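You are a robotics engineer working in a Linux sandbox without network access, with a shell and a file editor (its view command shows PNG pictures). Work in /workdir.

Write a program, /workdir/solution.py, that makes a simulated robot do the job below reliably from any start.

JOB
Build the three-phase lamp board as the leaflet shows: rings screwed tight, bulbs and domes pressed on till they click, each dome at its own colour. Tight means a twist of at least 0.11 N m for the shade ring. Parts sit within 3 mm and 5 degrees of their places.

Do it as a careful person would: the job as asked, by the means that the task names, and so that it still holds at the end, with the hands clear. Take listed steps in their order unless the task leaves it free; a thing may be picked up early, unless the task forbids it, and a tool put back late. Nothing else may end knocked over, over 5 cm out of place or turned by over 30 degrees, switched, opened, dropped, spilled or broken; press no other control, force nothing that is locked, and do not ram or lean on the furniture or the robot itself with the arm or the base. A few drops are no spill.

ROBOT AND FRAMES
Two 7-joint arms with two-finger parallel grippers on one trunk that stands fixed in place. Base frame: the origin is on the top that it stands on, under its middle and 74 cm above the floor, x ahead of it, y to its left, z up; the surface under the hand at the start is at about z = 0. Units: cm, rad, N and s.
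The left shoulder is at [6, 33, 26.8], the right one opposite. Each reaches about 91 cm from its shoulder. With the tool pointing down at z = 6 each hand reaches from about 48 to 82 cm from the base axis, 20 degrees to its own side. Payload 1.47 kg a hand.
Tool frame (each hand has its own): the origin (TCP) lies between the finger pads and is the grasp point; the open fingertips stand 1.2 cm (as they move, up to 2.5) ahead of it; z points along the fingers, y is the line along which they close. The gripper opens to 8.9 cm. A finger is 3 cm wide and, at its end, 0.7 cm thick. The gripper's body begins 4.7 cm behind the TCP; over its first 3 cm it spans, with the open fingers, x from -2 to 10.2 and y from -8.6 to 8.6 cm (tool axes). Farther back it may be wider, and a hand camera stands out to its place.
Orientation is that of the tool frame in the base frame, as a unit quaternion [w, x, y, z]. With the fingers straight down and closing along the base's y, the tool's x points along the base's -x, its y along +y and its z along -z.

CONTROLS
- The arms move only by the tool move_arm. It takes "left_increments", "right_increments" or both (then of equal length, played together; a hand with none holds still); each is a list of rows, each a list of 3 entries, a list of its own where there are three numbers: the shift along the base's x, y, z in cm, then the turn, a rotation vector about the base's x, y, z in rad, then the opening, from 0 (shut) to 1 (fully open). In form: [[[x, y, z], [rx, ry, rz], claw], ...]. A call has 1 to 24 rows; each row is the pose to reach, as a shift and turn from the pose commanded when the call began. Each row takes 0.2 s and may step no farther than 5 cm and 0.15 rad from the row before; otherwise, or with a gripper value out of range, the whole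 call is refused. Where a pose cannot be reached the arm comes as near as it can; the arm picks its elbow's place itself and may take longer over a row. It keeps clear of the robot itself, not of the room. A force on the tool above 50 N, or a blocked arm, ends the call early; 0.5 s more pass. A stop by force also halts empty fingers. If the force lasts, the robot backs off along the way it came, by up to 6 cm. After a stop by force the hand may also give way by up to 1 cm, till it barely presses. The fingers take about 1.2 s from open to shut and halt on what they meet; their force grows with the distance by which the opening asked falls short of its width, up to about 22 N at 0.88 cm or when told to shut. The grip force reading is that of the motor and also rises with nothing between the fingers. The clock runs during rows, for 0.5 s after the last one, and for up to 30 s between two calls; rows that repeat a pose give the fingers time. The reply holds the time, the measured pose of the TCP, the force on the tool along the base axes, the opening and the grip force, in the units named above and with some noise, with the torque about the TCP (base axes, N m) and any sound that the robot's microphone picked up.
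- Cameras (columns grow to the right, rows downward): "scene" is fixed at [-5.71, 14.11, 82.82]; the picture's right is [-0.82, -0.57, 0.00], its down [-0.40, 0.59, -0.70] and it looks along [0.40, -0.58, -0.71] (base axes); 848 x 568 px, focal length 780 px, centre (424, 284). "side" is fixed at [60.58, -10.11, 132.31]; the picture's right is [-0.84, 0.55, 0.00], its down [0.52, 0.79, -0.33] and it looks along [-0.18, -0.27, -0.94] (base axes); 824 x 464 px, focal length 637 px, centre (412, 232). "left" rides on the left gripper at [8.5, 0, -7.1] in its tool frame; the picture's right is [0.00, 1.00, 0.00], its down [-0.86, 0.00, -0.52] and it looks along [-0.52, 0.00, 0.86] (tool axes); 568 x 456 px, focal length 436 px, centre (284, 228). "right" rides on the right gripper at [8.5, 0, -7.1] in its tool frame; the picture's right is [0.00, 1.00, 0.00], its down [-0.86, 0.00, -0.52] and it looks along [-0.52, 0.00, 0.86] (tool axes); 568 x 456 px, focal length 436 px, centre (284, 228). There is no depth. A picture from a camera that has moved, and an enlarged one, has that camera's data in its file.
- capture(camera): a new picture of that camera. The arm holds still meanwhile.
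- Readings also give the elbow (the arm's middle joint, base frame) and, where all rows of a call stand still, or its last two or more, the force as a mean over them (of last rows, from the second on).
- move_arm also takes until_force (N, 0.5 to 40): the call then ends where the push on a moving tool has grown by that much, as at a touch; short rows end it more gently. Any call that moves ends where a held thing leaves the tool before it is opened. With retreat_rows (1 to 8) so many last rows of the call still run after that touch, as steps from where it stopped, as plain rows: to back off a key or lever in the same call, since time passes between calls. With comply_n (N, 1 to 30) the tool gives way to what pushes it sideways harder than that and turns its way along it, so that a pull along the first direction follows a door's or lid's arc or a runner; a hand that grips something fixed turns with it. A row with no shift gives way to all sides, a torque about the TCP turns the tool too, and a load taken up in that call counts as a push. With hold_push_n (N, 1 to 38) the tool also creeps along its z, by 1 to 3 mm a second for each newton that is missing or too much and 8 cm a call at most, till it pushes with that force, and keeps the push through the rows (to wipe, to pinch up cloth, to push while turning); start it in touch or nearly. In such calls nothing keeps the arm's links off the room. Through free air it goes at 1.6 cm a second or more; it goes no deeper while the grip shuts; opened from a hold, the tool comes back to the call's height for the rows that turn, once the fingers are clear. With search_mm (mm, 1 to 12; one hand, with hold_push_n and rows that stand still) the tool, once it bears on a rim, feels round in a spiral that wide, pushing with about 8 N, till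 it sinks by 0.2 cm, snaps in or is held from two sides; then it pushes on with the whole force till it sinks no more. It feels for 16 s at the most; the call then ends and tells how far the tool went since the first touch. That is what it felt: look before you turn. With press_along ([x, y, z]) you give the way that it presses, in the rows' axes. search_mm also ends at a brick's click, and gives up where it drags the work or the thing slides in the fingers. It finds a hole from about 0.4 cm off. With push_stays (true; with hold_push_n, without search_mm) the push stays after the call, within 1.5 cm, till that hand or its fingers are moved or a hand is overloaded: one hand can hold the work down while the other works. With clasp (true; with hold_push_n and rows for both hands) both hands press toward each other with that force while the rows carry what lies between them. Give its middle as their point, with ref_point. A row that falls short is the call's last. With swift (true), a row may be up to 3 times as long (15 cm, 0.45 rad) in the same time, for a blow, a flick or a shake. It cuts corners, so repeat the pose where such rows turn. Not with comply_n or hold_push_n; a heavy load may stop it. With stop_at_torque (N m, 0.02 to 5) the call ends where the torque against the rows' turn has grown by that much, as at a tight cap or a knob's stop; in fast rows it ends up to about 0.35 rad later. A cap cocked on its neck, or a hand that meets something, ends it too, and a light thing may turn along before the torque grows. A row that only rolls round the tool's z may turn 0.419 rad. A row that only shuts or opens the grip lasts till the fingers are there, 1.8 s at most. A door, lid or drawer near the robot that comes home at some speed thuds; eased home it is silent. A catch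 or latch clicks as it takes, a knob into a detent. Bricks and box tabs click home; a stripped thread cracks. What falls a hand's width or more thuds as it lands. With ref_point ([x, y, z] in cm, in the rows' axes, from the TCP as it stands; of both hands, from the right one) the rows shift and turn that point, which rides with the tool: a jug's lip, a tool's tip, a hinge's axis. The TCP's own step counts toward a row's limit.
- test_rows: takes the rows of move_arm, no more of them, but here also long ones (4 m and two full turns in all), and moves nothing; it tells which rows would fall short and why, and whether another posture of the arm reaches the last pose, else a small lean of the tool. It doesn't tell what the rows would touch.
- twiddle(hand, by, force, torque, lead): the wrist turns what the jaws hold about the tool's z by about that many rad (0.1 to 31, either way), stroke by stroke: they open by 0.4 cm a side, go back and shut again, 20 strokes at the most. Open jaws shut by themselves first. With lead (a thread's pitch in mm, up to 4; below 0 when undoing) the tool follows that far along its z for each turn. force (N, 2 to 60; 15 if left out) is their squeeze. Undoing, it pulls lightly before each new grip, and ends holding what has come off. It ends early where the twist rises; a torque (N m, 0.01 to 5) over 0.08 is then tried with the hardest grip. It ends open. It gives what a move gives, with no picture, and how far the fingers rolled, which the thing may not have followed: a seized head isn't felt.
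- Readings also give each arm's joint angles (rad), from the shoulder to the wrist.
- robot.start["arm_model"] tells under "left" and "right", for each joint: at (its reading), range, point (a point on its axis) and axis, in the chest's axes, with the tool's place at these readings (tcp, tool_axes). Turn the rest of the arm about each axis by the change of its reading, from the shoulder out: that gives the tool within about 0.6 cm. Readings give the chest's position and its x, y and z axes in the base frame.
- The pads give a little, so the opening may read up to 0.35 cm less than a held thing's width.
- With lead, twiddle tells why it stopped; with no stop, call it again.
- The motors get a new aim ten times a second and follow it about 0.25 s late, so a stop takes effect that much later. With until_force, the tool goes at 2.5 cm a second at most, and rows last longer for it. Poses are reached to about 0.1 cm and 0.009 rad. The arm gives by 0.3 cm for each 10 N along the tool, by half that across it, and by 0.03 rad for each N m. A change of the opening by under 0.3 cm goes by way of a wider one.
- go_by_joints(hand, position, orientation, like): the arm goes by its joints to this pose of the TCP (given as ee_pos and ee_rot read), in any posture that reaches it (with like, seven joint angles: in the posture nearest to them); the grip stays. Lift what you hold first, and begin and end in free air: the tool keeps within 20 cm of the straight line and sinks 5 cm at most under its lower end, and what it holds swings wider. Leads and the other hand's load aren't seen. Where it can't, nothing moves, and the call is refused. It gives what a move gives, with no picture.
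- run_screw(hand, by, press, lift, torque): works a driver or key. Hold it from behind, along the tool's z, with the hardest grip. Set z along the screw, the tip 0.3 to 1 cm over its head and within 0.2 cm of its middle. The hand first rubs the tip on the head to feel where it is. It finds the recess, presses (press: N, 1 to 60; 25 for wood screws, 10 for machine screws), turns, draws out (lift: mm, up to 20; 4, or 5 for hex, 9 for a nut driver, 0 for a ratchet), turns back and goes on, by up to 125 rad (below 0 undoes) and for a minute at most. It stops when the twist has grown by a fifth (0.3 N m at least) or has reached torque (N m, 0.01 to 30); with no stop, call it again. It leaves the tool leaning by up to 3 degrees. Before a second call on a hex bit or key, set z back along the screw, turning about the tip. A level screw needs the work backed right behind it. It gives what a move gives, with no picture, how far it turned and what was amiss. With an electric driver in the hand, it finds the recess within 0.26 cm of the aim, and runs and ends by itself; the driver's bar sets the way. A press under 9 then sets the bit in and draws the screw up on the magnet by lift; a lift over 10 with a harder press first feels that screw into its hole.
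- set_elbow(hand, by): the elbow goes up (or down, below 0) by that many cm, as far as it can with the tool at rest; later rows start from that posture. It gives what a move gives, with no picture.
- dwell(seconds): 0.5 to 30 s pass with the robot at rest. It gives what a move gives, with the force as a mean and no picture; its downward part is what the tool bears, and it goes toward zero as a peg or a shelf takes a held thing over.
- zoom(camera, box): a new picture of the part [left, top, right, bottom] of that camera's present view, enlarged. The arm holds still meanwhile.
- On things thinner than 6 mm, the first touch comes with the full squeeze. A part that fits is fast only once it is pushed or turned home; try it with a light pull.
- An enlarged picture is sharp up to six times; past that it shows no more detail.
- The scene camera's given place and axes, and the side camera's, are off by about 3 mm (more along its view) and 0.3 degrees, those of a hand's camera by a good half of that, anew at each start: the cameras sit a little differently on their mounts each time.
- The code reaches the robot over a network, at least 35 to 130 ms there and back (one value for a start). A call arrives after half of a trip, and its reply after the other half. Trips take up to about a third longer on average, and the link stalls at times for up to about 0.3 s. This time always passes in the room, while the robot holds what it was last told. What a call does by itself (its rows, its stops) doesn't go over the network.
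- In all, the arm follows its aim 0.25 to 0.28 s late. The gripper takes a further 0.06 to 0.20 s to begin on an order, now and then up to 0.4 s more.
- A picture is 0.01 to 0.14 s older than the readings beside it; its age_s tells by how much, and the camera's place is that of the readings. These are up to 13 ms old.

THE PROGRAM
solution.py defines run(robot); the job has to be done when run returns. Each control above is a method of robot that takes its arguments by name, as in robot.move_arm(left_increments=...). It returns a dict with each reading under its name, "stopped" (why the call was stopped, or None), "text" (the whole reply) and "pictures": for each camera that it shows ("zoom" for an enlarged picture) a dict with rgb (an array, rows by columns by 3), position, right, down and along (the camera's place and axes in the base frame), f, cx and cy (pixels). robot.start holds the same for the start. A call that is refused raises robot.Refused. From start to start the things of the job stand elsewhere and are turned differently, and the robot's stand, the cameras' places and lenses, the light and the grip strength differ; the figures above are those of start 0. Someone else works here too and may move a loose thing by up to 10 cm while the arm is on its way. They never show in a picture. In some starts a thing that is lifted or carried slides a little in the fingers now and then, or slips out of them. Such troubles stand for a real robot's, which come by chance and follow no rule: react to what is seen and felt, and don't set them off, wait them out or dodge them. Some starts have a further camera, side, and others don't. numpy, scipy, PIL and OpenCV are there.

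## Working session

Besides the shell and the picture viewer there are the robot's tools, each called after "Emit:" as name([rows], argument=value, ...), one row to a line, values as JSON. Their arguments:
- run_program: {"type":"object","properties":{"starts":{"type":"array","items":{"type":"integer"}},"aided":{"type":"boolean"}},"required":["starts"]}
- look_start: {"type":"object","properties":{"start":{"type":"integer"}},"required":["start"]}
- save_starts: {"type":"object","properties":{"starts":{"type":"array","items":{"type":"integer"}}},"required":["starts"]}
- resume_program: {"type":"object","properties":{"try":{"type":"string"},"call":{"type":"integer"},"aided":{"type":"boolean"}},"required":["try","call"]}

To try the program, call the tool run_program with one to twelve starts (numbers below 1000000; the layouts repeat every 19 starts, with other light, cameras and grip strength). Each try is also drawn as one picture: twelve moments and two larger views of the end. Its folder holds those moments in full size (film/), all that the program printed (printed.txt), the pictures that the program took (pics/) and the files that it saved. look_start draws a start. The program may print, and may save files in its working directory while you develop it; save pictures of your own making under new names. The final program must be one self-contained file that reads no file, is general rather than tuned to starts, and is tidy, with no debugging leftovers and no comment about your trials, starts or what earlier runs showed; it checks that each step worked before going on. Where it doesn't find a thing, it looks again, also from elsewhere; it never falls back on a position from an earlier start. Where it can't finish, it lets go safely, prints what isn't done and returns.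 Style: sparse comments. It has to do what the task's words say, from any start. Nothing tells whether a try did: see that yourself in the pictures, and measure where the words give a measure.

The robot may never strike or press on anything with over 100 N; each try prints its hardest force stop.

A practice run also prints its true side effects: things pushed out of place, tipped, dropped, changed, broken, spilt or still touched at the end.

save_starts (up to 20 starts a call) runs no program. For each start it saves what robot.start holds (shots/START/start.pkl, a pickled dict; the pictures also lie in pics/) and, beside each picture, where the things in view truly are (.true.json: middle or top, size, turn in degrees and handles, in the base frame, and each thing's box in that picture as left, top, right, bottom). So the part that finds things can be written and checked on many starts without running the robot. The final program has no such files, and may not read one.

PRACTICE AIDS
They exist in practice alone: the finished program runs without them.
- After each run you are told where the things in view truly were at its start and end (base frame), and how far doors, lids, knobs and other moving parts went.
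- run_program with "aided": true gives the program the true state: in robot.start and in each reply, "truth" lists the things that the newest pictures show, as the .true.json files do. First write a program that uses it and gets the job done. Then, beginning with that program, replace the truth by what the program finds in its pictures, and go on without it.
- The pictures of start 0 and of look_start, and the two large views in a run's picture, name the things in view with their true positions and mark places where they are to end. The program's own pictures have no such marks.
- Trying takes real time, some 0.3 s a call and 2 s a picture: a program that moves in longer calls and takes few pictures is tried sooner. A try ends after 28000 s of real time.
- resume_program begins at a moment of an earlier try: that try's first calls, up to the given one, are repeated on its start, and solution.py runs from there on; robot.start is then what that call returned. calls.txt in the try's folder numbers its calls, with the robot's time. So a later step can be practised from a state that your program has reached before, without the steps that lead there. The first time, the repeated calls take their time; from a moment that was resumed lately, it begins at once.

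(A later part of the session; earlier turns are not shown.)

Emit:
run_program(starts=[6,7,9,11,13,14,15,16,17,18,22,27], aided=true)

```text
start 6: the program ran to its end; ended at 852 s after 567 calls; force stops 0; side effects: none; picture: runs/027_start6/film.png
truly, at the start (base frame, cm): lamp board middle [32.3, -16.8, 3.5], turned -91.0 degrees; front plate middle [15.9, -14.1, 1.4], turned -107.0 degrees; guard bow middle [34.8, -36.5, 6.6], turned 3.0 degrees; shade ring middle [12.8, 6.0, 0.6], turned -120.0 degrees; push-in bulb middle [44.1, -6.8, 2.3], turned -32.0 degrees; red lamp dome middle [23.0, 10.1, 2.9], turned -92.0 degrees; shade ring middle [31.8, 5.2, 0.6], turned 38.0 degrees; push-in bulb middle [44.9, -13.6, 2.3], turned 150.0 degrees; yellow lamp dome middle [33.9, 12.1, 2.9], turned -4.0 degrees; shade ring middle [43.5, 2.8, 0.6], turned -68.0 degrees; push-in bulb middle [41.1, -18.3, 2.7], turned -89.0 degrees; blue lamp dome middle [8.1, 15.3, 2.9], turned -104.0 degrees; fan regulator middle [40.0, 29.3, 2.0], turned -90.0 degrees; fuse holder middle [30.5, 22.0, 0.9], turned -87.0 degrees; lamp board leaflet middle [58.4, -13.6, 13.3], turned -91.0 degrees; guard stand middle [34.8, -36.5, 1.8], turned 3.0 degrees
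truly, at the end (base frame, cm): lamp board middle [32.7, -17.4, 3.5], turned -92.0 degrees; front plate middle [32.7, -17.3, 4.2], turned -92.0 degrees; guard bow middle [32.7, -17.4, 7.7], turned 88.0 degrees; shade ring middle [32.5, -23.4, 5.0], turned -135.0 degrees; push-in bulb middle [32.5, -23.4, 8.0], turned -49.0 degrees; red lamp dome middle [32.9, -11.4, 8.6], turned -80.0 degrees; shade ring middle [32.9, -11.4, 5.0], turned 23.0 degrees; push-in bulb middle [32.7, -17.4, 8.0], turned 133.0 degrees; yellow lamp dome middle [32.7, -17.4, 8.6], turned -35.0 degrees; shade ring middle [32.7, -17.4, 5.0], turned -102.0 degrees; push-in bulb middle [32.9, -11.4, 8.0], turned -91.0 degrees; blue lamp dome middle [32.5, -23.4, 8.6], turned 59.0 degrees
The lamp board is built.

start 7: the program ran to its end; ended at 825 s after 558 calls; force stops 0; side effects: none; picture: runs/027_start7/film.png
truly, at the start (base frame, cm): lamp board middle [35.4, -19.2, 3.5], turned -89.0 degrees; front plate middle [24.4, -18.1, 1.4], turned -88.0 degrees; guard bow middle [36.9, -40.6, 6.6], turned 8.0 degrees; shade ring middle [16.3, -9.3, 0.6], turned 131.0 degrees; push-in bulb middle [44.8, -9.3, 2.3], turned -34.0 degrees; red lamp dome middle [33.4, 11.2, 2.9], turned 39.0 degrees; shade ring middle [21.1, 2.0, 0.6], turned -9.0 degrees; push-in bulb middle [43.5, -14.6, 2.3], turned 172.0 degrees; yellow lamp dome middle [47.2, -1.8, 2.9], turned -38.0 degrees; shade ring middle [34.0, 3.8, 0.6], turned -122.0 degrees; push-in bulb middle [44.3, -32.4, 2.3], turned 1.0 degrees; blue lamp dome middle [9.7, -1.3, 2.9], turned -100.0 degrees; guard stand middle [36.9, -40.6, 1.8], turned 8.0 degrees; fuse holder middle [35.5, 17.0, 0.9], turned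 -87.0 degrees; neon indicator middle [26.0, 17.0, 1.1], turned -94.0 degrees; fan regulator middle [45.0, 24.3, 2.0], turned -90.0 degrees
truly, at the end (base frame, cm): lamp board middle [35.4, -19.4, 3.5], turned -90.0 degrees; front plate middle [35.4, -19.4, 4.2], turned -90.0 degrees; guard bow middle [35.5, -19.4, 7.7], turned 90.0 degrees; shade ring middle [35.4, -19.4, 5.0], turned 139.0 degrees; push-in bulb middle [35.4, -19.4, 8.0], turned -48.0 degrees; red lamp dome middle [35.4, -13.4, 8.6], turned 24.0 degrees; shade ring middle [35.4, -25.4, 5.0], turned -23.0 degrees; push-in bulb middle [35.4, -13.4, 8.0], turned 158.0 degrees; yellow lamp dome middle [35.4, -19.4, 8.6], turned -53.0 degrees; shade ring middle [35.4, -13.4, 5.0], turned -148.0 degrees; push-in bulb middle [35.4, -25.4, 8.0], turned -45.0 degrees; blue lamp dome middle [35.4, -25.4, 8.6], turned -130.0 degrees; stock carton middle [10.0, -67.0, 44.0], turned -180.0 degrees
The lamp board is built.

start 9: the program ran to its end; ended at 808 s after 564 calls; force stops 0; side effects: none; picture: runs/027_start9/film.png
truly, at the start (base frame, cm): lamp board middle [34.6, -23.3, 3.5], turned -88.0 degrees; front plate middle [20.7, -28.7, 1.4], turned -75.0 degrees; guard bow middle [38.7, -45.0, 6.6], turned 0.0 degrees; shade ring middle [24.0, -7.9, 0.6], turned -96.0 degrees; push-in bulb middle [43.2, -18.4, 2.3], turned -98.0 degrees; red lamp dome middle [35.1, -1.3, 2.9], turned 83.0 degrees; shade ring middle [34.6, -7.1, 0.6], turned -95.0 degrees; push-in bulb middle [44.4, -23.2, 2.3], turned -153.0 degrees; yellow lamp dome middle [34.2, 6.0, 2.9], turned 126.0 degrees; shade ring middle [48.7, -6.3, 0.6], turned -59.0 degrees; push-in bulb middle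 [41.0, -39.3, 2.3], turned -113.0 degrees; blue lamp dome middle [17.8, -9.1, 2.9], turned 63.0 degrees; fuse holder middle [35.5, 12.0, 0.9], turned -87.0 degrees; neon indicator middle [26.0, 12.0, 1.1], turned -94.0 degrees; fan regulator middle [45.0, 19.3, 2.0], turned -90.0 degrees; clip-in socket middle [35.5, 19.3, 0.8], turned -93.0 degrees
truly, at the end (base frame, cm): lamp board middle [34.4, -23.7, 3.5], turned -86.0 degrees; front plate middle [34.4, -23.7, 4.2], turned -86.0 degrees; guard bow middle [34.4, -23.6, 7.7], turned 94.0 degrees; shade ring middle [34.4, -23.7, 5.0], turned -103.0 degrees; push-in bulb middle [33.9, -17.7, 8.0], turned -110.0 degrees; red lamp dome middle [33.9, -17.7, 8.6], turned 72.0 degrees; shade ring middle [33.9, -17.7, 5.0], turned -103.0 degrees; push-in bulb middle [34.4, -23.7, 8.0], turned -149.0 degrees; yellow lamp dome middle [34.4, -23.7, 8.6], turned 130.0 degrees; shade ring middle [34.8, -29.7, 5.0], turned -84.0 degrees; push-in bulb middle [34.8, -29.7, 8.0], turned 175.0 degrees; blue lamp dome middle [34.8, -29.7, 8.6], turned 82.0 degrees; stock carton middle [10.0, -72.0, 44.0], turned -180.0 degrees
truly, parts that move: 6 A stock carton lid turns from 0 (shut) to 170 (open) degrees: -0 at the start, -0 to -0 on the way, -0 at the end
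The lamp board is built.

start 11: the program ran to its end; ended at 837 s after 529 calls; force stops 0; side effects: none; picture: runs/027_start11/film.png
truly, at the start (base frame, cm): lamp board middle [31.4, -19.5, 3.5], turned -90.0 degrees; front plate middle [20.6, -15.5, 1.4], turned -95.0 degrees; guard bow middle [30.9, -38.1, 6.6], turned -2.0 degrees; shade ring middle [18.1, 1.6, 0.6], turned -165.0 degrees; push-in bulb middle [29.4, -4.8, 2.3], turned -156.0 degrees; red lamp dome middle [26.5, 6.1, 2.9], turned 120.0 degrees; shade ring middle [36.4, 1.4, 0.6], turned -163.0 degrees; push-in bulb middle [42.8, -17.7, 2.7], turned -92.0 degrees; yellow lamp dome middle [48.2, 11.2, 2.9], turned 82.0 degrees; shade ring middle [42.9, -2.3, 0.6], turned -10.0 degrees; push-in bulb middle [41.0, -28.8, 2.3], turned 8.0 degrees; blue lamp dome middle [9.2, -1.0, 2.9], turned 41.0 degrees; lamp board leaflet middle [57.2, -15.0, 13.3], turned -90.0 degrees; fan regulator middle [40.0, 24.3, 2.0], turned -90.0 degrees; fuse holder middle [30.5, 17.0, 0.9], turned -87.0 degrees; clip-in socket middle [30.5, 24.3, 0.8], turned -93.0 degrees
truly, at the end (base frame, cm): lamp board middle [30.8, -19.3, 3.5], turned -92.0 degrees; front plate middle [30.9, -19.3, 4.2], turned -92.0 degrees; guard bow middle [30.9, -38.1, 6.6], turned -2.0 degrees; shade ring middle [30.7, -25.3, 5.0], turned 159.0 degrees; push-in bulb middle [31.0, -13.3, 8.0], turned -157.0 degrees; red lamp dome middle [31.0, -13.3, 8.6], turned 88.0 degrees; shade ring middle [31.0, -13.3, 5.0], turned 167.0 degrees; push-in bulb middle [30.8, -19.3, 8.0], turned -93.0 degrees; yellow lamp dome middle [30.8, -19.3, 8.6], turned 109.0 degrees; shade ring middle [30.8, -19.3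, 5.0], turned -38.0 degrees; push-in bulb middle [30.7, -25.3, 8.0], turned -122.0 degrees; blue lamp dome middle [9.2, -1.0, 2.9], turned 41.0 degrees
Trying again: the bulb does not click
Trying again: the dome cannot be reached
Trying again: the dome cannot be reached
Trying again: the dome cannot be reached
Trying again: the dome cannot be reached
Trying again: the dome cannot be reached
Trying again: the dome cannot be reached
Trying again: the dome cannot be reached
Trying again: the dome cannot be reached
Not done: fit the dome at +6 cm along the board
Not done: fit the bow at +0 cm along the board

start 13: the program ran to its end; ended at 810 s after 549 calls; force stops 0; side effects: none; picture: runs/027_start13/film.png
truly, at the start (base frame, cm): lamp board middle [31.7, -14.3, 3.5], turned -98.0 degrees; front plate middle [15.1, -16.0, 1.4], turned -125.0 degrees; guard bow middle [28.9, -33.7, 6.6], turned 6.0 degrees; shade ring middle [11.1, 2.6, 0.6], turned -28.0 degrees; push-in bulb middle [42.6, 0.2, 2.3], turned 100.0 degrees; red lamp dome middle [27.1, 10.0, 2.9], turned 92.0 degrees; shade ring middle [25.2, 4.0, 0.6], turned 94.0 degrees; push-in bulb middle [45.0, -12.4, 2.3], turned 5.0 degrees; yellow lamp dome middle [40.4, 11.2, 2.9], turned 13.0 degrees; shade ring middle [34.6, 2.9, 0.6], turned -17.0 degrees; push-in bulb middle [42.4, -25.2, 2.3], turned 83.0 degrees; blue lamp dome middle [10.7, 9.7, 2.9], turned 49.0 degrees; lamp board leaflet middle [57.9, -14.2, 13.3], turned -90.0 degrees; fan regulator middle [40.0, 29.3, 2.0], turned -90.0 degrees; fuse holder middle [30.5, 22.0, 0.9], turned -87.0 degrees; bulb block middle [41.5, -14.5, 0.7], turned -90.0 degrees
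truly, at the end (base frame, cm): lamp board middle [32.1, -14.6, 3.5], turned -98.0 degrees; front plate middle [32.1, -14.5, 4.2], turned 81.0 degrees; guard bow middle [32.1, -14.6, 7.7], turned 82.0 degrees; shade ring middle [31.2, -20.5, 5.0], turned 40.0 degrees; push-in bulb middle [31.2, -20.5, 8.0], turned 77.0 degrees; red lamp dome middle [32.9, -8.6, 8.6], turned 84.0 degrees; shade ring middle [32.1, -14.6, 5.0], turned 72.0 degrees; push-in bulb middle [32.9, -8.6, 8.0], turned -5.0 degrees; yellow lamp dome middle [32.1, -14.6, 8.6], turned -11.0 degrees; shade ring middle [32.9, -8.6, 5.0], turned -53.0 degrees; push-in bulb middle [32.1, -14.6, 8.0], turned 75.0 degrees; blue lamp dome middle [31.2, -20.5, 8.6], turned 55.0 degrees
The lamp board is built.

start 14: the program ran to its end; ended at 787 s after 535 calls; force stops 0; side effects: none; picture: runs/027_start14/film.png
truly, at the start (base frame, cm): lamp board middle [29.9, -12.3, 3.5], turned -85.0 degrees; front plate middle [14.5, -15.4, 1.4], turned -104.0 degrees; guard bow middle [28.9, -34.3, 6.6], turned -14.0 degrees; shade ring middle [19.2, 6.3, 0.6], turned 45.0 degrees; push-in bulb middle [41.5, -9.0, 2.7], turned -90.0 degrees; red lamp dome middle [35.2, 7.7, 2.9], turned -119.0 degrees; shade ring middle [28.3, 6.3, 0.6], turned 93.0 degrees; push-in bulb middle [45.2, -20.0, 2.3], turned 174.0 degrees; yellow lamp dome middle [43.8, 11.3, 2.9], turned -130.0 degrees; shade ring middle [43.8, -1.0, 0.6], turned 115.0 degrees; push-in bulb middle [44.3, -26.7, 2.3], turned -55.0 degrees; blue lamp dome middle [23.9, 15.7, 2.9], turned 23.0 degrees; lamp board leaflet middle [58.4, -14.5, 13.3], turned -91.0 degrees; bulb block middle [41.5, -14.5, 0.7],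 turned -90.0 degrees; guard stand middle [28.9, -34.3, 1.8], turned -14.0 degrees; fuse holder middle [30.5, 22.0, 0.9], turned -87.0 degrees
truly, at the end (base frame, cm): lamp board middle [30.1, -12.9, 3.5], turned -85.0 degrees; front plate middle [30.1, -12.9, 4.2], turned -85.0 degrees; guard bow middle [30.1, -12.9, 7.7], turned 95.0 degrees; shade ring middle [30.7, -18.9, 5.0], turned 36.0 degrees; push-in bulb middle [29.6, -6.9, 8.0], turned -100.0 degrees; red lamp dome middle [29.6, -6.9, 8.6], turned -129.0 degrees; shade ring middle [29.6, -6.9, 5.0], turned 73.0 degrees; push-in bulb middle [30.1, -12.9, 8.0], turned 166.0 degrees; yellow lamp dome middle [30.1, -12.9, 8.6], turned -96.0 degrees; shade ring middle [30.1, -12.9, 5.0], turned 78.0 degrees; push-in bulb middle [30.7, -18.9, 8.0], turned -169.0 degrees; blue lamp dome middle [30.7, -18.9, 8.6], turned 13.0 degrees; 6 A stock carton lid middle [5.0, -61.3, 47.2], turned to -0.0 degrees (shut 0.0, open 170.0); stock carton middle [5.0, -62.0, 44.0], turned -180.0 degrees
truly, parts that move: 6 A stock carton lid turns from 0 (shut) to 170 (open) degrees: -0 at the start, -0 to -0 on the way, -0 at the end
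The lamp board is built.

start 15: the program ran to its end; ended at 823 s after 557 calls; force stops 0; side effects: none; picture: runs/027_start15/film.png
truly, at the start (base frame, cm): lamp board middle [34.7, -30.6, 3.5], turned -90.0 degrees; front plate middle [19.4, -31.3, 1.4], turned -78.0 degrees; guard bow middle [24.6, -49.1, 6.6], turned -2.0 degrees; shade ring middle [7.0, -17.3, 0.6], turned 92.0 degrees; push-in bulb middle [43.3, -15.1, 2.3], turned 67.0 degrees; red lamp dome middle [35.1, -1.8, 2.9], turned -125.0 degrees; shade ring middle [23.5, -9.8, 0.6], turned -86.0 degrees; push-in bulb middle [48.1, -35.1, 2.7], turned -92.0 degrees; yellow lamp dome middle [44.2, 2.0, 2.9], turned -81.0 degrees; shade ring middle [36.5, -12.3, 0.6], turned 71.0 degrees; push-in bulb middle [42.8, -40.5, 2.3], turned 58.0 degrees; blue lamp dome middle [26.4, 0.7, 2.9], turned 99.0 degrees; guard stand middle [24.6, -49.1, 1.8], turned -2.0 degrees; fuse holder middle [35.5, 7.0, 0.9], turned -87.0 degrees; neon indicator middle [26.0, 7.0, 1.1], turned -94.0 degrees; lamp board leaflet middle [62.0, -26.0, 13.3], turned -91.0 degrees
truly, at the end (base frame, cm): lamp board middle [35.1, -30.9, 3.5], turned -92.0 degrees; front plate middle [35.1, -30.8, 4.2], turned -92.0 degrees; guard bow middle [35.1, -30.9, 7.7], turned 88.0 degrees; shade ring middle [34.9, -36.9, 5.0], turned 106.0 degrees; push-in bulb middle [35.3, -24.9, 8.0], turned 65.0 degrees; red lamp dome middle [35.3, -24.9, 8.6], turned -140.0 degrees; shade ring middle [35.1, -30.9, 5.0], turned 152.0 degrees; push-in bulb middle [34.9, -36.9, 8.0], turned -93.0 degrees; yellow lamp dome middle [35.1, -30.9, 8.6], turned -172.0 degrees; shade ring middle [35.3, -24.9,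 5.0], turned 44.0 degrees; push-in bulb middle [35.1, -30.9, 8.0], turned 71.0 degrees; blue lamp dome middle [34.9, -36.9, 8.6], turned 37.0 degrees
The lamp board is built.

start 16: the program ran to its end; ended at 528 s after 332 calls; force stops 0; side effects: none; picture: runs/027_start16/film.png
truly, at the start (base frame, cm): lamp board middle [30.3, -12.1, 3.5], turned -92.0 degrees; front plate middle [19.8, -12.8, 1.4], turned -90.0 degrees; guard bow middle [28.0, -31.9, 6.6], turned -11.0 degrees; shade ring middle [4.7, -10.9, 0.6], turned -120.0 degrees; push-in bulb middle [40.7, -3.1, 2.3], turned 15.0 degrees; red lamp dome middle [31.1, 14.9, 2.9], turned -175.0 degrees; shade ring middle [28.0, 4.7, 0.6], turned -29.0 degrees; push-in bulb middle [40.1, -15.7, 2.7], turned -83.0 degrees; yellow lamp dome middle [38.5, 13.9, 2.9], turned 28.0 degrees; shade ring middle [39.8, 2.9, 0.6], turned 159.0 degrees; push-in bulb middle [40.8, -21.2, 2.7], turned -83.0 degrees; blue lamp dome middle [9.0, 8.9, 2.9], turned -144.0 degrees; lamp board leaflet middle [56.3, -6.9, 13.3], turned -88.0 degrees; bulb block middle [40.1, -15.7, 0.7], turned -83.0 degrees; guard stand middle [28.0, -31.9, 1.8], turned -11.0 degrees; fan regulator middle [40.0, 29.3, 2.0], turned -90.0 degrees
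truly, at the end (base frame, cm): lamp board middle [30.3, -12.2, 3.5], turned -92.0 degrees; front plate middle [30.3, -12.2, 4.2], turned -92.0 degrees; guard bow middle [28.0, -31.9, 6.6], turned -11.0 degrees; shade ring middle [6.7, -19.8, 0.6], turned -125.0 degrees; push-in bulb middle [40.7, -3.1, 2.3], turned 15.0 degrees; red lamp dome middle [31.1, 14.9, 2.9], turned -175.0 degrees; shade ring middle [30.5, -6.2, 5.0], turned -42.0 degrees; push-in bulb middle [40.1, -15.7, 2.7], turned -83.0 degrees; yellow lamp dome middle [38.5, 13.9, 2.9], turned 28.0 degrees; shade ring middle [30.3, -12.2, 5.0], turned 137.0 degrees; push-in bulb middle [40.8, -21.2, 2.7], turned -83.0 degrees; blue lamp dome middle [9.0, 8.9, 2.9], turned -144.0 degrees; 6 A stock carton lid middle [5.0, -61.3, 47.2], turned to -0.0 degrees (shut 0.0, open 170.0)
truly, parts that move: 6 A stock carton lid turns from 0 (shut) to 170 (open) degrees: -0 at the start, -0 to -0 on the way, -0 at the end
Trying again: the ring is not where it was
Trying again: no free way there
Trying again: no free way there
Trying again: no free way there
Trying again: no free way there
Trying again: no free way there
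Trying again: no free way there
Trying again: no free way there
Not done: fit the ring at +6 cm along the board
Not done: tighten the ring at +6 cm along the board
Not done: fit the bulb at -6 cm along the board
Not done: fit the bulb at +0 cm along the board
Not done: fit the bulb at +6 cm along the board
Not done: fit the dome at -6 cm along the board
Not done: fit the dome at +0 cm along the board
Not done: fit the dome at +6 cm along the board
Not done: fit the bow at +0 cm along the board

start 17: the program ran to its end; ended at 674 s after 442 calls; force stops 0; side effects: none; picture: runs/027_start17/film.png
truly, at the start (base frame, cm): lamp board middle [34.7, -21.6, 3.5], turned -89.0 degrees; front plate middle [23.2, -22.5, 1.4], turned -92.0 degrees; guard bow middle [29.7, -40.8, 6.6], turned 5.0 degrees; shade ring middle [16.6, -3.3, 0.6], turned 106.0 degrees; push-in bulb middle [37.0, -6.2, 2.3], turned 178.0 degrees; red lamp dome middle [33.1, 4.8, 2.9], turned -97.0 degrees; shade ring middle [31.2, -1.9, 0.6], turned 57.0 degrees; push-in bulb middle [42.2, -7.0, 2.3], turned 101.0 degrees; yellow lamp dome middle [51.2, 7.1, 2.9], turned 74.0 degrees; shade ring middle [39.3, 2.6, 0.6], turned -161.0 degrees; push-in bulb middle [47.0, -32.4, 2.3], turned 53.0 degrees; blue lamp dome middle [23.6, -4.0, 2.9], turned 56.0 degrees; guard stand middle [29.7, -40.8, 1.8], turned 5.0 degrees; bulb block middle [46.5, -19.5, 0.7], turned -90.0 degrees; fuse holder middle [35.5, 17.0, 0.9], turned -87.0 degrees; lamp board leaflet middle [63.5, -18.5, 13.3], turned -89.0 degrees
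truly, at the end (base frame, cm): lamp board middle [34.9, -22.1, 3.5], turned -89.0 degrees; front plate middle [34.9, -22.1, 4.2], turned -90.0 degrees; guard bow middle [29.7, -40.8, 6.6], turned 5.0 degrees; shade ring middle [35.0, -28.1, 5.0], turned 109.0 degrees; push-in bulb middle [34.9, -16.1, 8.0], turned 162.0 degrees; red lamp dome middle [33.1, 4.8, 2.9], turned -97.0 degrees; shade ring middle [34.9, -16.1, 5.0], turned 31.0 degrees; push-in bulb middle [35.0, -28.1, 8.0], turned -33.0 degrees; yellow lamp dome middle [51.2, 7.1, 2.9], turned 74.0 degrees; shade ring middle [34.9, -22.1, 5.0], turned 172.0 degrees; push-in bulb middle [34.9, -22.1, 8.0], turned 38.0 degrees; blue lamp dome middle [23.6, -4.0, 2.9], turned 56.0 degrees; 6 A stock carton lid middle [10.0, -66.3, 47.2], turned to -0.0 degrees (shut 0.0, open 170.0); stock carton middle [10.0, -67.0, 44.0], turned -180.0 degrees
truly, parts that move: 6 A stock carton lid turns from 0 (shut) to 170 (open) degrees: -0 at the start, -0 to -0 on the way, -0 at the end
Trying again: the arm took another posture than planned
Trying again: the arm took another posture than planned
Trying again: the arm took another posture than planned
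Trying again: the arm took another posture than planned
Trying again: the arm took another posture than planned
Trying again: the arm took another posture than planned
Trying again: the arm took another posture than planned
Trying again: the arm took another posture than planned
Not done: fit the dome at -6 cm along the board
Not done: fit the dome at +0 cm along the board
Not done: fit the dome at +6 cm along the board
Not done: fit the bow at +0 cm along the board

start 18: the program ran to its end; ended at 801 s after 558 calls; force stops 0; side effects: none; picture: runs/027_start18/film.png
truly, at the start (base frame, cm): lamp board middle [36.8, -19.6, 3.5], turned -95.0 degrees; front plate middle [20.4, -18.9, 1.4], turned -101.0 degrees; guard bow middle [30.1, -38.0, 6.6], turned -9.0 degrees; shade ring middle [21.8, 6.1, 0.6], turned -146.0 degrees; push-in bulb middle [40.1, -3.2, 2.3], turned 106.0 degrees; red lamp dome middle [36.1, 4.5, 2.9], turned 146.0 degrees; shade ring middle [28.8, 0.3, 0.6], turned -74.0 degrees; push-in bulb middle [48.5, -22.0, 2.7], turned -88.0 degrees; yellow lamp dome middle [47.7, 2.8, 2.9], turned -176.0 degrees; shade ring middle [48.9, -7.4, 0.6], turned -79.0 degrees; push-in bulb middle [48.6, -27.5, 2.7], turned -88.0 degrees; blue lamp dome middle [13.2, 8.6, 2.9], turned -64.0 degrees; lamp board leaflet middle [62.6, -21.1, 13.3], turned -90.0 degrees; bulb block middle [48.5, -22.0, 0.7], turned -88.0 degrees; guard stand middle [30.1, -38.0, 1.8], turned -9.0 degrees; fuse holder middle [35.5, 17.0, 0.9], turned -87.0 degrees
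truly, at the end (base frame, cm): lamp board middle [37.0, -19.8, 3.5], turned -94.0 degrees; front plate middle [37.0, -19.8, 4.2], turned -93.0 degrees; guard bow middle [37.0, -19.9, 7.7], turned 86.0 degrees; shade ring middle [36.6, -25.8, 5.0], turned -180.0 degrees; push-in bulb middle [37.4, -13.9, 8.0], turned 103.0 degrees; red lamp dome middle [37.4, -13.9, 8.6], turned 128.0 degrees; shade ring middle [37.0, -19.8, 5.0], turned -121.0 degrees; push-in bulb middle [37.0, -19.8, 8.0], turned -92.0 degrees; yellow lamp dome middle [37.0, -19.8, 8.6], turned 165.0 degrees; shade ring middle [37.4, -13.9, 5.0], turned -108.0 degrees; push-in bulb middle [36.6, -25.8, 8.0], turned -92.0 degrees; blue lamp dome middle [36.6, -25.8, 8.6], turned -143.0 degrees
The lamp board is built.

start 22: the program ran to its end; ended at 30 s after 13 calls; force stops 2, the hardest at 57 N; side effects: none; picture: runs/027_start22/film.png
truly, at the start (base frame, cm): lamp board middle [35.1, -22.0, 3.5], turned -94.0 degrees; front plate middle [19.7, -18.5, 1.4], turned -87.0 degrees; guard bow middle [34.2, -40.5, 6.6], turned -10.0 degrees; shade ring middle [12.5, -7.6, 0.6], turned -9.0 degrees; push-in bulb middle [50.7, -12.7, 2.3], turned -117.0 degrees; red lamp dome middle [40.2, 8.6, 2.9], turned 128.0 degrees; shade ring middle [28.1, -1.8, 0.6], turned 53.0 degrees; push-in bulb middle [50.5, -18.1, 2.3], turned -95.0 degrees; yellow lamp dome middle [55.0, 8.1, 2.9], turned -153.0 degrees; shade ring middle [46.1, 1.2, 0.6], turned -117.0 degrees; push-in bulb middle [43.2, -22.2, 2.3], turned 180.0 degrees; blue lamp dome middle [22.3, 5.1, 2.9], turned -99.0 degrees; guard stand middle [34.2, -40.5, 1.8], turned -10.0 degrees; lamp board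 leaflet middle [63.4, -19.5, 13.3], turned -90.0 degrees; bulb block middle [45.6, -17.3, 0.7], turned -85.0 degrees; fuse holder middle [35.5, 17.0, 0.9], turned -87.0 degrees
truly, at the end (base frame, cm): lamp board middle [35.1, -22.0, 3.5], turned -94.0 degrees; front plate middle [19.7, -18.5, 1.4], turned -87.0 degrees; guard bow middle [34.2, -40.5, 6.6], turned -10.0 degrees; shade ring middle [12.5, -7.6, 0.6], turned -9.0 degrees; push-in bulb middle [50.7, -12.7, 2.3], turned -117.0 degrees; red lamp dome middle [40.2, 8.6, 2.9], turned 128.0 degrees; shade ring middle [28.1, -1.8, 0.6], turned 53.0 degrees; push-in bulb middle [50.5, -18.1, 2.3], turned -95.0 degrees; yellow lamp dome middle [55.0, 8.1, 2.9], turned -153.0 degrees; shade ring middle [46.1, 1.2, 0.6], turned -117.0 degrees; push-in bulb middle [43.2, -22.2, 2.3], turned 180.0 degrees; blue lamp dome middle [22.3, 5.1, 2.9], turned -99.0 degrees; 6 A stock carton lid middle [10.0, -66.3, 47.2], turned to -0.0 degrees (shut 0.0, open 170.0); stock carton middle [10.0, -67.0, 44.0], turned -180.0 degrees
truly, parts that move: 6 A stock carton lid turns from 0 (shut) to 170 (open) degrees: -0 at the start, -0 to -0 on the way, -0 at the end
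Trying again: stopped (right hand): the arm was blocked; the commanded pose is now the measured one
Trying again: stopped (right hand): the arm was blocked (forearm on something outside); the commanded pose is now the measured one
Trying again: stopped (right hand): the arm was blocked (forearm on something outside); the commanded pose is now the measured one
Trying again: stopped (right hand): the arm was blocked (forearm on something outside); the commanded pose is now the measured one
Trying again: stopped (right hand): the arm was blocked (forearm on something outside); the commanded pose is now the measured one
Trying again: stopped (right hand): the arm was blocked (forearm on something outside); the commanded pose is now the measured one
Trying again: stopped (right hand): the force on the tool passed its limit at 51 N (the readings are from after the stop); the commanded pose is now the measured one
Trying again: stopped (right hand): the force on the tool passed its limit at 57 N (the readings are from after the stop); the commanded pose is now the measured one
Not done: fit the plate at +0 cm along the board
Not done: fit the ring at -6 cm along the board
Not done: tighten the ring at -6 cm along the board
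Not done: fit the ring at +0 cm along the board
Not done: tighten the ring at +0 cm along the board
Not done: fit the ring at +6 cm along the board
Not done: tighten the ring at +6 cm along the board
Not done: fit the bulb at -6 cm along the board
Not done: fit the bulb at +0 cm along the board
Not done: fit the bulb at +6 cm along the board
Not done: fit the dome at -6 cm along the board
Not done: fit the dome at +0 cm along the board
Not done: fit the dome at +6 cm along the board
Not done: fit the bow at +0 cm along the board

start 27: the program ran to its end; ended at 822 s after 559 calls; force stops 0; side effects: none; picture: runs/027_start27/film.png
truly, at the start (base frame, cm): lamp board middle [34.6, -21.2, 3.5], turned -93.0 degrees; front plate middle [20.7, -18.5, 1.4], turned -82.0 degrees; guard bow middle [32.7, -38.6, 6.6], turned -3.0 degrees; shade ring middle [23.1, 1.8, 0.6], turned -177.0 degrees; push-in bulb middle [51.0, -16.7, 2.3], turned 12.0 degrees; red lamp dome middle [35.0, 9.8, 2.9], turned 34.0 degrees; shade ring middle [37.6, -2.5, 0.6], turned 170.0 degrees; push-in bulb middle [43.1, -21.2, 2.3], turned -68.0 degrees; yellow lamp dome middle [45.0, 9.7, 2.9], turned 37.0 degrees; shade ring middle [47.7, -0.9, 0.6], turned 2.0 degrees; push-in bulb middle [46.6, -28.8, 2.3], turned -32.0 degrees; blue lamp dome middle [13.1, 5.6, 2.9], turned -107.0 degrees; fuse holder middle [35.5, 17.0, 0.9], turned -87.0 degrees; bulb block middle [45.6, -15.7, 0.7], turned -84.0 degrees; fan regulator middle [45.0, 24.3, 2.0], turned -90.0 degrees; lamp board leaflet middle [63.4, -19.5, 13.3], turned -90.0 degrees
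truly, at the end (base frame, cm): lamp board middle [35.2, -21.8, 3.5], turned -94.0 degrees; front plate middle [35.2, -21.8, 4.2], turned -93.0 degrees; guard bow middle [35.2, -21.8, 7.7], turned 86.0 degrees; shade ring middle [34.8, -27.7, 5.0], turned 120.0 degrees; push-in bulb middle [34.8, -27.7, 8.0], turned -21.0 degrees; red lamp dome middle [35.5, -15.8, 8.6], turned 15.0 degrees; shade ring middle [35.5, -15.8, 5.0], turned 141.0 degrees; push-in bulb middle [35.5, -15.8, 8.0], turned -73.0 degrees; yellow lamp dome middle [35.2, -21.8, 8.6], turned 4.0 degrees; shade ring middle [35.2, -21.8, 5.0], turned -28.0 degrees; push-in bulb middle [35.2, -21.8, 8.0], turned -36.0 degrees; blue lamp dome middle [34.8, -27.7, 8.6], turned -126.0 degrees; 6 A stock carton lid middle [10.0, -66.3, 47.2], turned to -0.0 degrees (shut 0.0, open 170.0); stock carton middle [10.0, -67.0, 44.0], turned -180.0 degrees
truly, parts that move: 6 A stock carton lid turns from 0 (shut) to 170 (open) degrees: -0 at the start, -0 to -0 on the way, -0 at the end
The lamp board is built.
```

```bash
cd /workdir; cut -c1-260 runs/027_start22/log.txt | head -30; cut -c1-330 runs/027_start22/calls.txt | head -20; ls runs/027_start22 runs/027_start22/film
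```

```text
[0 0s] STEP explore ()
[0 0s]   room -76.0 74 [[-65.8, -37.5, 79.8], [-28.5, -18.5, 62.6], [-19.2, 1.8, 54.6], [23.2, 25.5, 52.6], [24.8, 70.2, 44.0]]
[3 7s]        go_by_joints {'stopped': 'stopped (right hand): the arm was blocked; the commanded pose is now the measured one', 'stopped (right hand)': 'the arm was blocked; the commanded pose is now the measured one'}
[3 7s] TROUBLE stopped (right hand): the arm was blocked; the commanded pose is now the measured one
[3 7s] STEP explore ()
[3 7s]   room -76.0 74 [[-67.8, -37.5, 79.8], [-33.0, 1.8, 54.6], [23.2, 25.5, 52.3], [24.8, 70.2, 44.0]]
[5 10s]        go_by_joints {'stopped': 'stopped (right hand): the arm was blocked (forearm on something outside); the commanded pose is now the measured one', 'stopped (right hand)': 'the arm was blocked (forearm on something outside); the commanded pose is n
[5 10s] TROUBLE stopped (right hand): the arm was blocked (forearm on something outside); the commanded pose is now the measured one
[5 10s] STEP explore ()
[5 10s]   room -76.0 74 [[-68.0, -37.5, 79.8], [-33.0, 1.8, 54.6], [23.2, 25.5, 52.3], [24.8, 65.5, 44.0], [64.8, 70.2, 51.8]]
[6 13s]        go_by_joints {'stopped': 'stopped (right hand): the arm was blocked (forearm on something outside); the commanded pose is now the measured one', 'stopped (right hand)': 'the arm was blocked (forearm on something outside); the commanded pose is n
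[6 13s] TROUBLE stopped (right hand): the arm was blocked (forearm on something outside); the commanded pose is now the measured one
[6 13s] STEP explore ()
[6 13s]   room -78.75 74 [[-69.8, -67.2, 75.0], [-79.0, -69.0, 75.0], [-30.0, 1.8, 54.6], [23.2, 25.5, 52.3], [24.8, 65.5, 44.0], [64.8, 70.2, 51.8]]
[7 15s]        go_by_joints {'stopped': 'stopped (right hand): the arm was blocked (forearm on something outside); the commanded pose is now the measured one', 'stopped (right hand)': 'the arm was blocked (forearm on something outside); the commanded pose is n
[7 15s] TROUBLE stopped (right hand): the arm was blocked (forearm on something outside); the commanded pose is now the measured one
[7 15s] STEP explore ()
[7 15s]   room -78.75 74 [[-69.8, -67.2, 75.0], [-79.0, -69.0, 75.0], [-28.5, -26.0, 62.8], [-26.8, 1.8, 54.6], [23.2, 25.5, 52.3], [24.8, 65.5, 44.0], [64.8, 70.2, 51.8]]
[8 18s]        go_by_joints {'stopped': 'stopped (right hand): the arm was blocked (forearm on something outside); the commanded pose is now the measured one', 'hardest press of base, trunk or arm so far': '39 N', 'stopped (right hand)': 'the arm was blocked (
[8 18s] TROUBLE stopped (right hand): the arm was blocked (forearm on something outside); the commanded pose is now the measured one
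[8 18s] STEP explore ()
[8 18s]   room -78.75 74 [[-69.8, -67.2, 75.3], [-79.0, -69.0, 75.3], [-28.5, -26.0, 62.8], [-26.8, 1.8, 54.6], [23.2, 25.5, 52.3], [24.8, 65.5, 44.0], [64.8, 70.2, 51.8]]
[9 20s]        go_by_joints {'stopped': 'stopped (right hand): the arm was blocked (forearm on something outside); the commanded pose is now the measured one', 'hardest press of base, trunk or arm so far': '39 N', 'stopped (right hand)': 'the arm was blocked (
[9 20s] TROUBLE stopped (right hand): the arm was blocked (forearm on something outside); the commanded pose is now the measured one
[9 20s] STEP explore ()
[9 20s]   room -78.75 74 [[-69.8, -67.2, 75.0], [-79.0, -69.0, 75.0], [-28.5, -26.0, 62.8], [-24.8, -23.5, 62.8], [-24.2, 1.8, 54.6], [23.2, 25.5, 52.3], [24.8, 65.5, 44.0], [64.8, 70.2, 51.8]]
[10 23s]        go_by_joints {'stopped': 'stopped (right hand): the force on the tool passed its limit at 51 N (the readings are from after the stop); the commanded pose is now the measured one', 'hardest press of base, trunk or arm so far': '39 N', 'stopped (
[10 23s] TROUBLE stopped (right hand): the force on the tool passed its limit at 51 N (the readings are from after the stop); the commanded pose is now the measured one
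[10 23s] STEP explore ()
[10 23s]   room -78.75 65.3 [[-74.8, -69.5, 46.3], [-79.0, -74.0, 46.3], [-28.5, -26.0, 62.8], [-24.8, -18.5, 62.6], [-19.2, 1.8, 54.6], [23.2, 25.5, 52.3], [24.8, 65.5, 44.0], [64.8, 70.2, 51.8]]
1 3.7 s go_by_joints
2 5.8 s go_by_joints
3 6.9 s go_by_joints
4 9.3 s go_by_joints
5 10.3 s go_by_joints
6 12.8 s go_by_joints
7 15.4 s go_by_joints
8 17.9 s go_by_joints
9 20.4 s go_by_joints
10 23.1 s go_by_joints
11 25.8 s go_by_joints
12 28.1 s go_by_joints
13 30.3 s go_by_joints
runs/027_start22:
calls.txt
film
film.png
log.txt
pics
printed.txt
solution.py

runs/027_start22/film:
00_0s.png
01_6s.png
02_6s.png
03_13s.png
04_13s.png
05_18s.png
06_18s.png
07_23s.png
08_23s.png
09_30s.png
10_30s.png
11_30s.png
```

View /workdir/runs/027_start22/film.png

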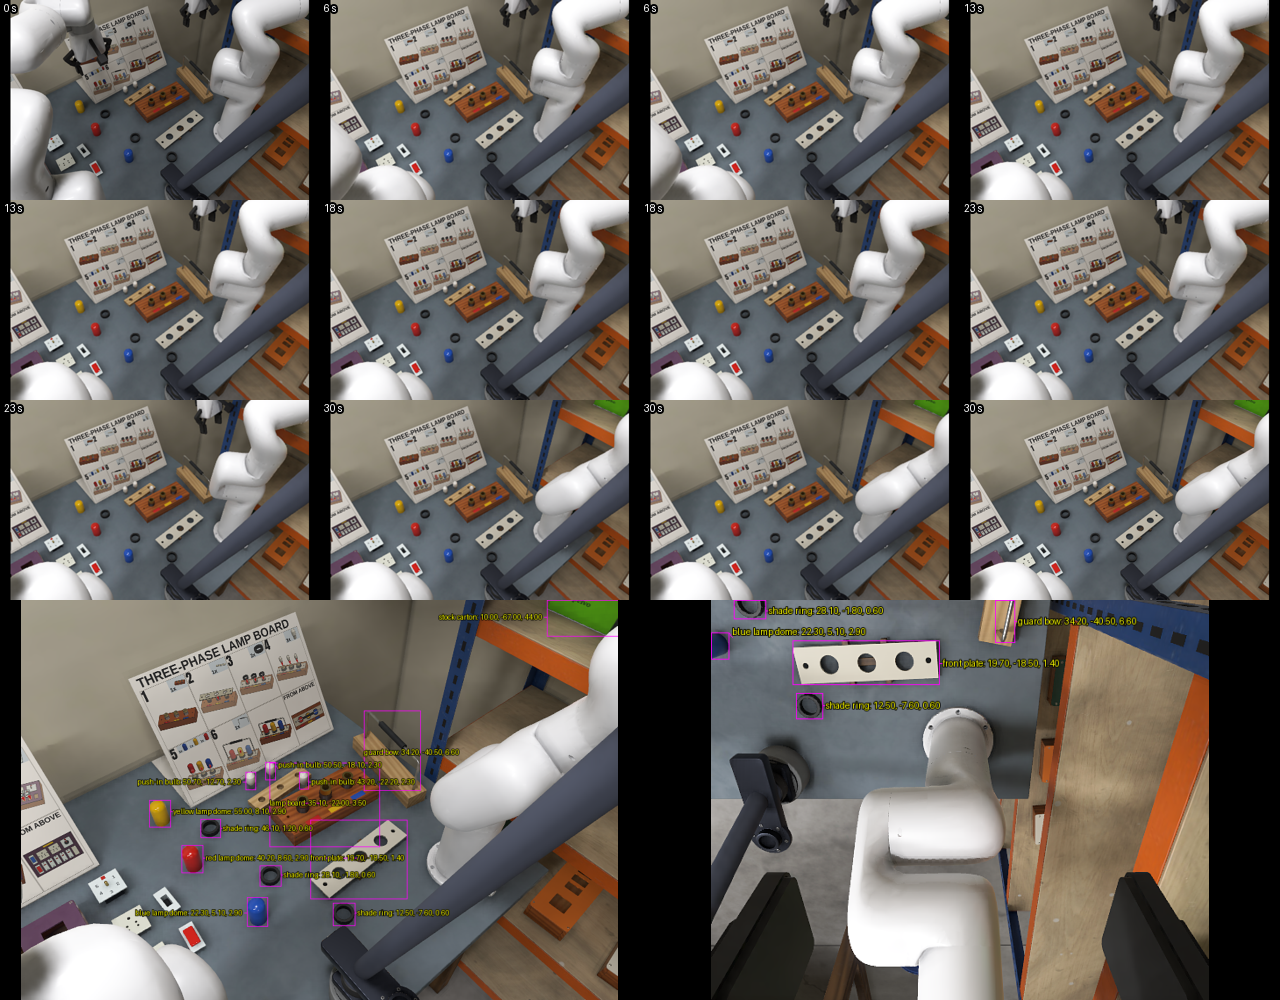

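Emit:
save_starts(starts=[19,20,21,22,23,24,25,26,27,28,29,30,31,32,33,34,35,36,37,38])

```text
shots/19: start.pkl, pics/000_scene.true.json, pics/000_right.true.json, pics/000_left.true.json, pics/000_side.true.json
shots/20: start.pkl, pics/000_scene.true.json, pics/000_right.true.json, pics/000_left.true.json, pics/000_side.true.json
shots/21: start.pkl, pics/000_scene.true.json, pics/000_right.true.json, pics/000_left.true.json, pics/000_side.true.json
shots/22: start.pkl, pics/000_scene.true.json, pics/000_right.true.json, pics/000_left.true.json, pics/000_side.true.json
shots/23: start.pkl, pics/000_scene.true.json, pics/000_right.true.json, pics/000_left.true.json, pics/000_side.true.json
shots/24: start.pkl, pics/000_scene.true.json, pics/000_right.true.json, pics/000_left.true.json, pics/000_side.true.json
shots/25: start.pkl, pics/000_scene.true.json, pics/000_right.true.json, pics/000_left.true.json, pics/000_side.true.json
shots/26: start.pkl, pics/000_scene.true.json, pics/000_right.true.json, pics/000_left.true.json, pics/000_side.true.json
shots/27: start.pkl, pics/000_scene.true.json, pics/000_right.true.json, pics/000_left.true.json, pics/000_side.true.json
shots/28: start.pkl, pics/000_scene.true.json, pics/000_right.true.json, pics/000_left.true.json, pics/000_side.true.json
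shots/29: start.pkl, pics/000_scene.true.json, pics/000_right.true.json, pics/000_left.true.json, pics/000_side.true.json
shots/30: start.pkl, pics/000_scene.true.json, pics/000_right.true.json, pics/000_left.true.json, pics/000_side.true.json
shots/31: start.pkl, pics/000_scene.true.json, pics/000_right.true.json, pics/000_left.true.json, pics/000_side.true.json
shots/32: start.pkl, pics/000_scene.true.json, pics/000_right.true.json, pics/000_left.true.json, pics/000_side.true.json
shots/33: start.pkl, pics/000_scene.true.json, pics/000_right.true.json, pics/000_left.true.json, pics/000_side.true.json
shots/34: start.pkl, pics/000_scene.true.json, pics/000_right.true.json, pics/000_left.true.json, pics/000_side.true.json
shots/35: start.pkl, pics/000_scene.true.json, pics/000_right.true.json, pics/000_left.true.json, pics/000_side.true.json
shots/36: start.pkl, pics/000_scene.true.json, pics/000_right.true.json, pics/000_left.true.json, pics/000_side.true.json
shots/37: start.pkl, pics/000_scene.true.json, pics/000_right.true.json, pics/000_left.true.json, pics/000_side.true.json
shots/38: start.pkl, pics/000_scene.true.json, pics/000_right.true.json, pics/000_left.true.json, pics/000_side.true.json
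```

Emit:
save_starts(starts=[39,40,41,42,43,44,45,46,47,48,49,50,51,52,53,54,55,56,57,58])

```text
shots/39: start.pkl, pics/000_scene.true.json, pics/000_right.true.json, pics/000_left.true.json, pics/000_side.true.json
shots/40: start.pkl, pics/000_scene.true.json, pics/000_right.true.json, pics/000_left.true.json, pics/000_side.true.json
shots/41: start.pkl, pics/000_scene.true.json, pics/000_right.true.json, pics/000_left.true.json, pics/000_side.true.json
shots/42: start.pkl, pics/000_scene.true.json, pics/000_right.true.json, pics/000_left.true.json, pics/000_side.true.json
shots/43: start.pkl, pics/000_scene.true.json, pics/000_right.true.json, pics/000_left.true.json, pics/000_side.true.json
shots/44: start.pkl, pics/000_scene.true.json, pics/000_right.true.json, pics/000_left.true.json, pics/000_side.true.json
shots/45: start.pkl, pics/000_scene.true.json, pics/000_right.true.json, pics/000_left.true.json, pics/000_side.true.json
shots/46: start.pkl, pics/000_scene.true.json, pics/000_right.true.json, pics/000_left.true.json, pics/000_side.true.json
shots/47: start.pkl, pics/000_scene.true.json, pics/000_right.true.json, pics/000_left.true.json, pics/000_side.true.json
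shots/48: start.pkl, pics/000_scene.true.json, pics/000_right.true.json, pics/000_left.true.json, pics/000_side.true.json
shots/49: start.pkl, pics/000_scene.true.json, pics/000_right.true.json, pics/000_left.true.json, pics/000_side.true.json
shots/50: start.pkl, pics/000_scene.true.json, pics/000_right.true.json, pics/000_left.true.json, pics/000_side.true.json
shots/51: start.pkl, pics/000_scene.true.json, pics/000_right.true.json, pics/000_left.true.json, pics/000_side.true.json
shots/52: start.pkl, pics/000_scene.true.json, pics/000_right.true.json, pics/000_left.true.json, pics/000_side.true.json
shots/53: start.pkl, pics/000_scene.true.json, pics/000_right.true.json, pics/000_left.true.json, pics/000_side.true.json
shots/54: start.pkl, pics/000_scene.true.json, pics/000_right.true.json, pics/000_left.true.json, pics/000_side.true.json
shots/55: start.pkl, pics/000_scene.true.json, pics/000_right.true.json, pics/000_left.true.json, pics/000_side.true.json
shots/56: start.pkl, pics/000_scene.true.json, pics/000_right.true.json, pics/000_left.true.json, pics/000_side.true.json
shots/57: start.pkl, pics/000_scene.true.json, pics/000_right.true.json, pics/000_left.true.json, pics/000_side.true.json
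shots/58: start.pkl, pics/000_scene.true.json, pics/000_right.true.json, pics/000_left.true.json, pics/000_side.true.json
```

Emit:
save_starts(starts=[59,60,61,62,63,64,65,66,67,68,69,70,71,72,73,74,75,76,77,78])

```text
shots/59: start.pkl, pics/000_scene.true.json, pics/000_right.true.json, pics/000_left.true.json, pics/000_side.true.json
shots/60: start.pkl, pics/000_scene.true.json, pics/000_right.true.json, pics/000_left.true.json, pics/000_side.true.json
shots/61: start.pkl, pics/000_scene.true.json, pics/000_right.true.json, pics/000_left.true.json, pics/000_side.true.json
shots/62: start.pkl, pics/000_scene.true.json, pics/000_right.true.json, pics/000_left.true.json, pics/000_side.true.json
shots/63: start.pkl, pics/000_scene.true.json, pics/000_right.true.json, pics/000_left.true.json, pics/000_side.true.json
shots/64: start.pkl, pics/000_scene.true.json, pics/000_right.true.json, pics/000_left.true.json, pics/000_side.true.json
shots/65: start.pkl, pics/000_scene.true.json, pics/000_right.true.json, pics/000_left.true.json, pics/000_side.true.json
shots/66: start.pkl, pics/000_scene.true.json, pics/000_right.true.json, pics/000_left.true.json, pics/000_side.true.json
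shots/67: start.pkl, pics/000_scene.true.json, pics/000_right.true.json, pics/000_left.true.json, pics/000_side.true.json
shots/68: start.pkl, pics/000_scene.true.json, pics/000_right.true.json, pics/000_left.true.json, pics/000_side.true.json
shots/69: start.pkl, pics/000_scene.true.json, pics/000_right.true.json, pics/000_left.true.json, pics/000_side.true.json
shots/70: start.pkl, pics/000_scene.true.json, pics/000_right.true.json, pics/000_left.true.json, pics/000_side.true.json
shots/71: start.pkl, pics/000_scene.true.json, pics/000_right.true.json, pics/000_left.true.json, pics/000_side.true.json
shots/72: start.pkl, pics/000_scene.true.json, pics/000_right.true.json, pics/000_left.true.json, pics/000_side.true.json
shots/73: start.pkl, pics/000_scene.true.json, pics/000_right.true.json, pics/000_left.true.json, pics/000_side.true.json
shots/74: start.pkl, pics/000_scene.true.json, pics/000_right.true.json, pics/000_left.true.json, pics/000_side.true.json
shots/75: start.pkl, pics/000_scene.true.json, pics/000_right.true.json, pics/000_left.true.json, pics/000_side.true.json
shots/76: start.pkl, pics/000_scene.true.json, pics/000_right.true.json, pics/000_left.true.json, pics/000_side.true.json
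shots/77: start.pkl, pics/000_scene.true.json, pics/000_right.true.json, pics/000_left.true.json, pics/000_side.true.json
shots/78: start.pkl, pics/000_scene.true.json, pics/000_right.true.json, pics/000_left.true.json, pics/000_side.true.json
```

Emit:
save_starts(starts=[79,80,81,82,83,84,85,86,87,88,89,90,91,92,93,94,95,96,97,98])

```text
shots/79: start.pkl, pics/000_scene.true.json, pics/000_right.true.json, pics/000_left.true.json, pics/000_side.true.json
shots/80: start.pkl, pics/000_scene.true.json, pics/000_right.true.json, pics/000_left.true.json, pics/000_side.true.json
shots/81: start.pkl, pics/000_scene.true.json, pics/000_right.true.json, pics/000_left.true.json, pics/000_side.true.json
shots/82: start.pkl, pics/000_scene.true.json, pics/000_right.true.json, pics/000_left.true.json, pics/000_side.true.json
shots/83: start.pkl, pics/000_scene.true.json, pics/000_right.true.json, pics/000_left.true.json, pics/000_side.true.json
shots/84: start.pkl, pics/000_scene.true.json, pics/000_right.true.json, pics/000_left.true.json, pics/000_side.true.json
shots/85: start.pkl, pics/000_scene.true.json, pics/000_right.true.json, pics/000_left.true.json, pics/000_side.true.json
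shots/86: start.pkl, pics/000_scene.true.json, pics/000_right.true.json, pics/000_left.true.json, pics/000_side.true.json
shots/87: start.pkl, pics/000_scene.true.json, pics/000_right.true.json, pics/000_left.true.json, pics/000_side.true.json
shots/88: start.pkl, pics/000_scene.true.json, pics/000_right.true.json, pics/000_left.true.json, pics/000_side.true.json
shots/89: start.pkl, pics/000_scene.true.json, pics/000_right.true.json, pics/000_left.true.json, pics/000_side.true.json
shots/90: start.pkl, pics/000_scene.true.json, pics/000_right.true.json, pics/000_left.true.json, pics/000_side.true.json
shots/91: start.pkl, pics/000_scene.true.json, pics/000_right.true.json, pics/000_left.true.json, pics/000_side.true.json
shots/92: start.pkl, pics/000_scene.true.json, pics/000_right.true.json, pics/000_left.true.json, pics/000_side.true.json
shots/93: start.pkl, pics/000_scene.true.json, pics/000_right.true.json, pics/000_left.true.json, pics/000_side.true.json
shots/94: start.pkl, pics/000_scene.true.json, pics/000_right.true.json, pics/000_left.true.json, pics/000_side.true.json
shots/95: start.pkl, pics/000_scene.true.json, pics/000_right.true.json, pics/000_left.true.json, pics/000_side.true.json
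shots/96: start.pkl, pics/000_scene.true.json, pics/000_right.true.json, pics/000_left.true.json, pics/000_side.true.json
shots/97: start.pkl, pics/000_scene.true.json, pics/000_right.true.json, pics/000_left.true.json, pics/000_side.true.json
shots/98: start.pkl, pics/000_scene.true.json, pics/000_right.true.json, pics/000_left.true.json, pics/000_side.true.json
```

```bash
cd /workdir && head -1 src_aided/dev_eyes.py; ls shots | wc -l; du -sh shots
```

```text
LAYOUTS = [([34.95, -48.53], -77, (-71.0, -28.0, 53.7)), ([38.14, -26.2], -42, (-35.5, 6.5, 48.8)), ([34.79, -30.53], -47, (-40.5, 1.5, 53.8)), ([44.42, -36.12], -47, (-40.5, 1.5, 53.8)), ([36.23, -51.83], -57, (-50.5, -8.5, 53.8)), ([41.16, -21.17], -42, (-35.5, 6.5, 53.8)), ([38.98, -24.93], -42, (-34.6, 7.4, 48.8)), ([41.54, -41.35], -47, (-41.0, 2.0, 53.7)), ([35.79, -29.34], -47, (-41.0, 2.0, 53.7)), ([35.87, -29.23], -52, (-46.0, -3.0, 53.7)), ([34.75, -30.58], -47, (-41.0, 2.0, 53.7)), ([36.94, -27.88], -47, (-36.0, 6.0, 47.6)), ([33.28, -20.63], -47, (-41.0, 2.0, 53.7)), ([39.67, -23.79], -42, (-35.2, 6.8, 48.2)), ([40.37, -22.65], -42, (-35.5, 6.5, 48.8)), ([35.59, -51.01], -57, (-47.0, -5.0, 52.4)), ([38.95, -24.95], -42, (-27.9, 14.1, 46.6)), ([43.93, -35.76], -47, (-39.5, 2.5, 53.9)), ([43.72, -32.78], -47, (-42.1, -0.1, 53.0))]
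99
567M	shots
```

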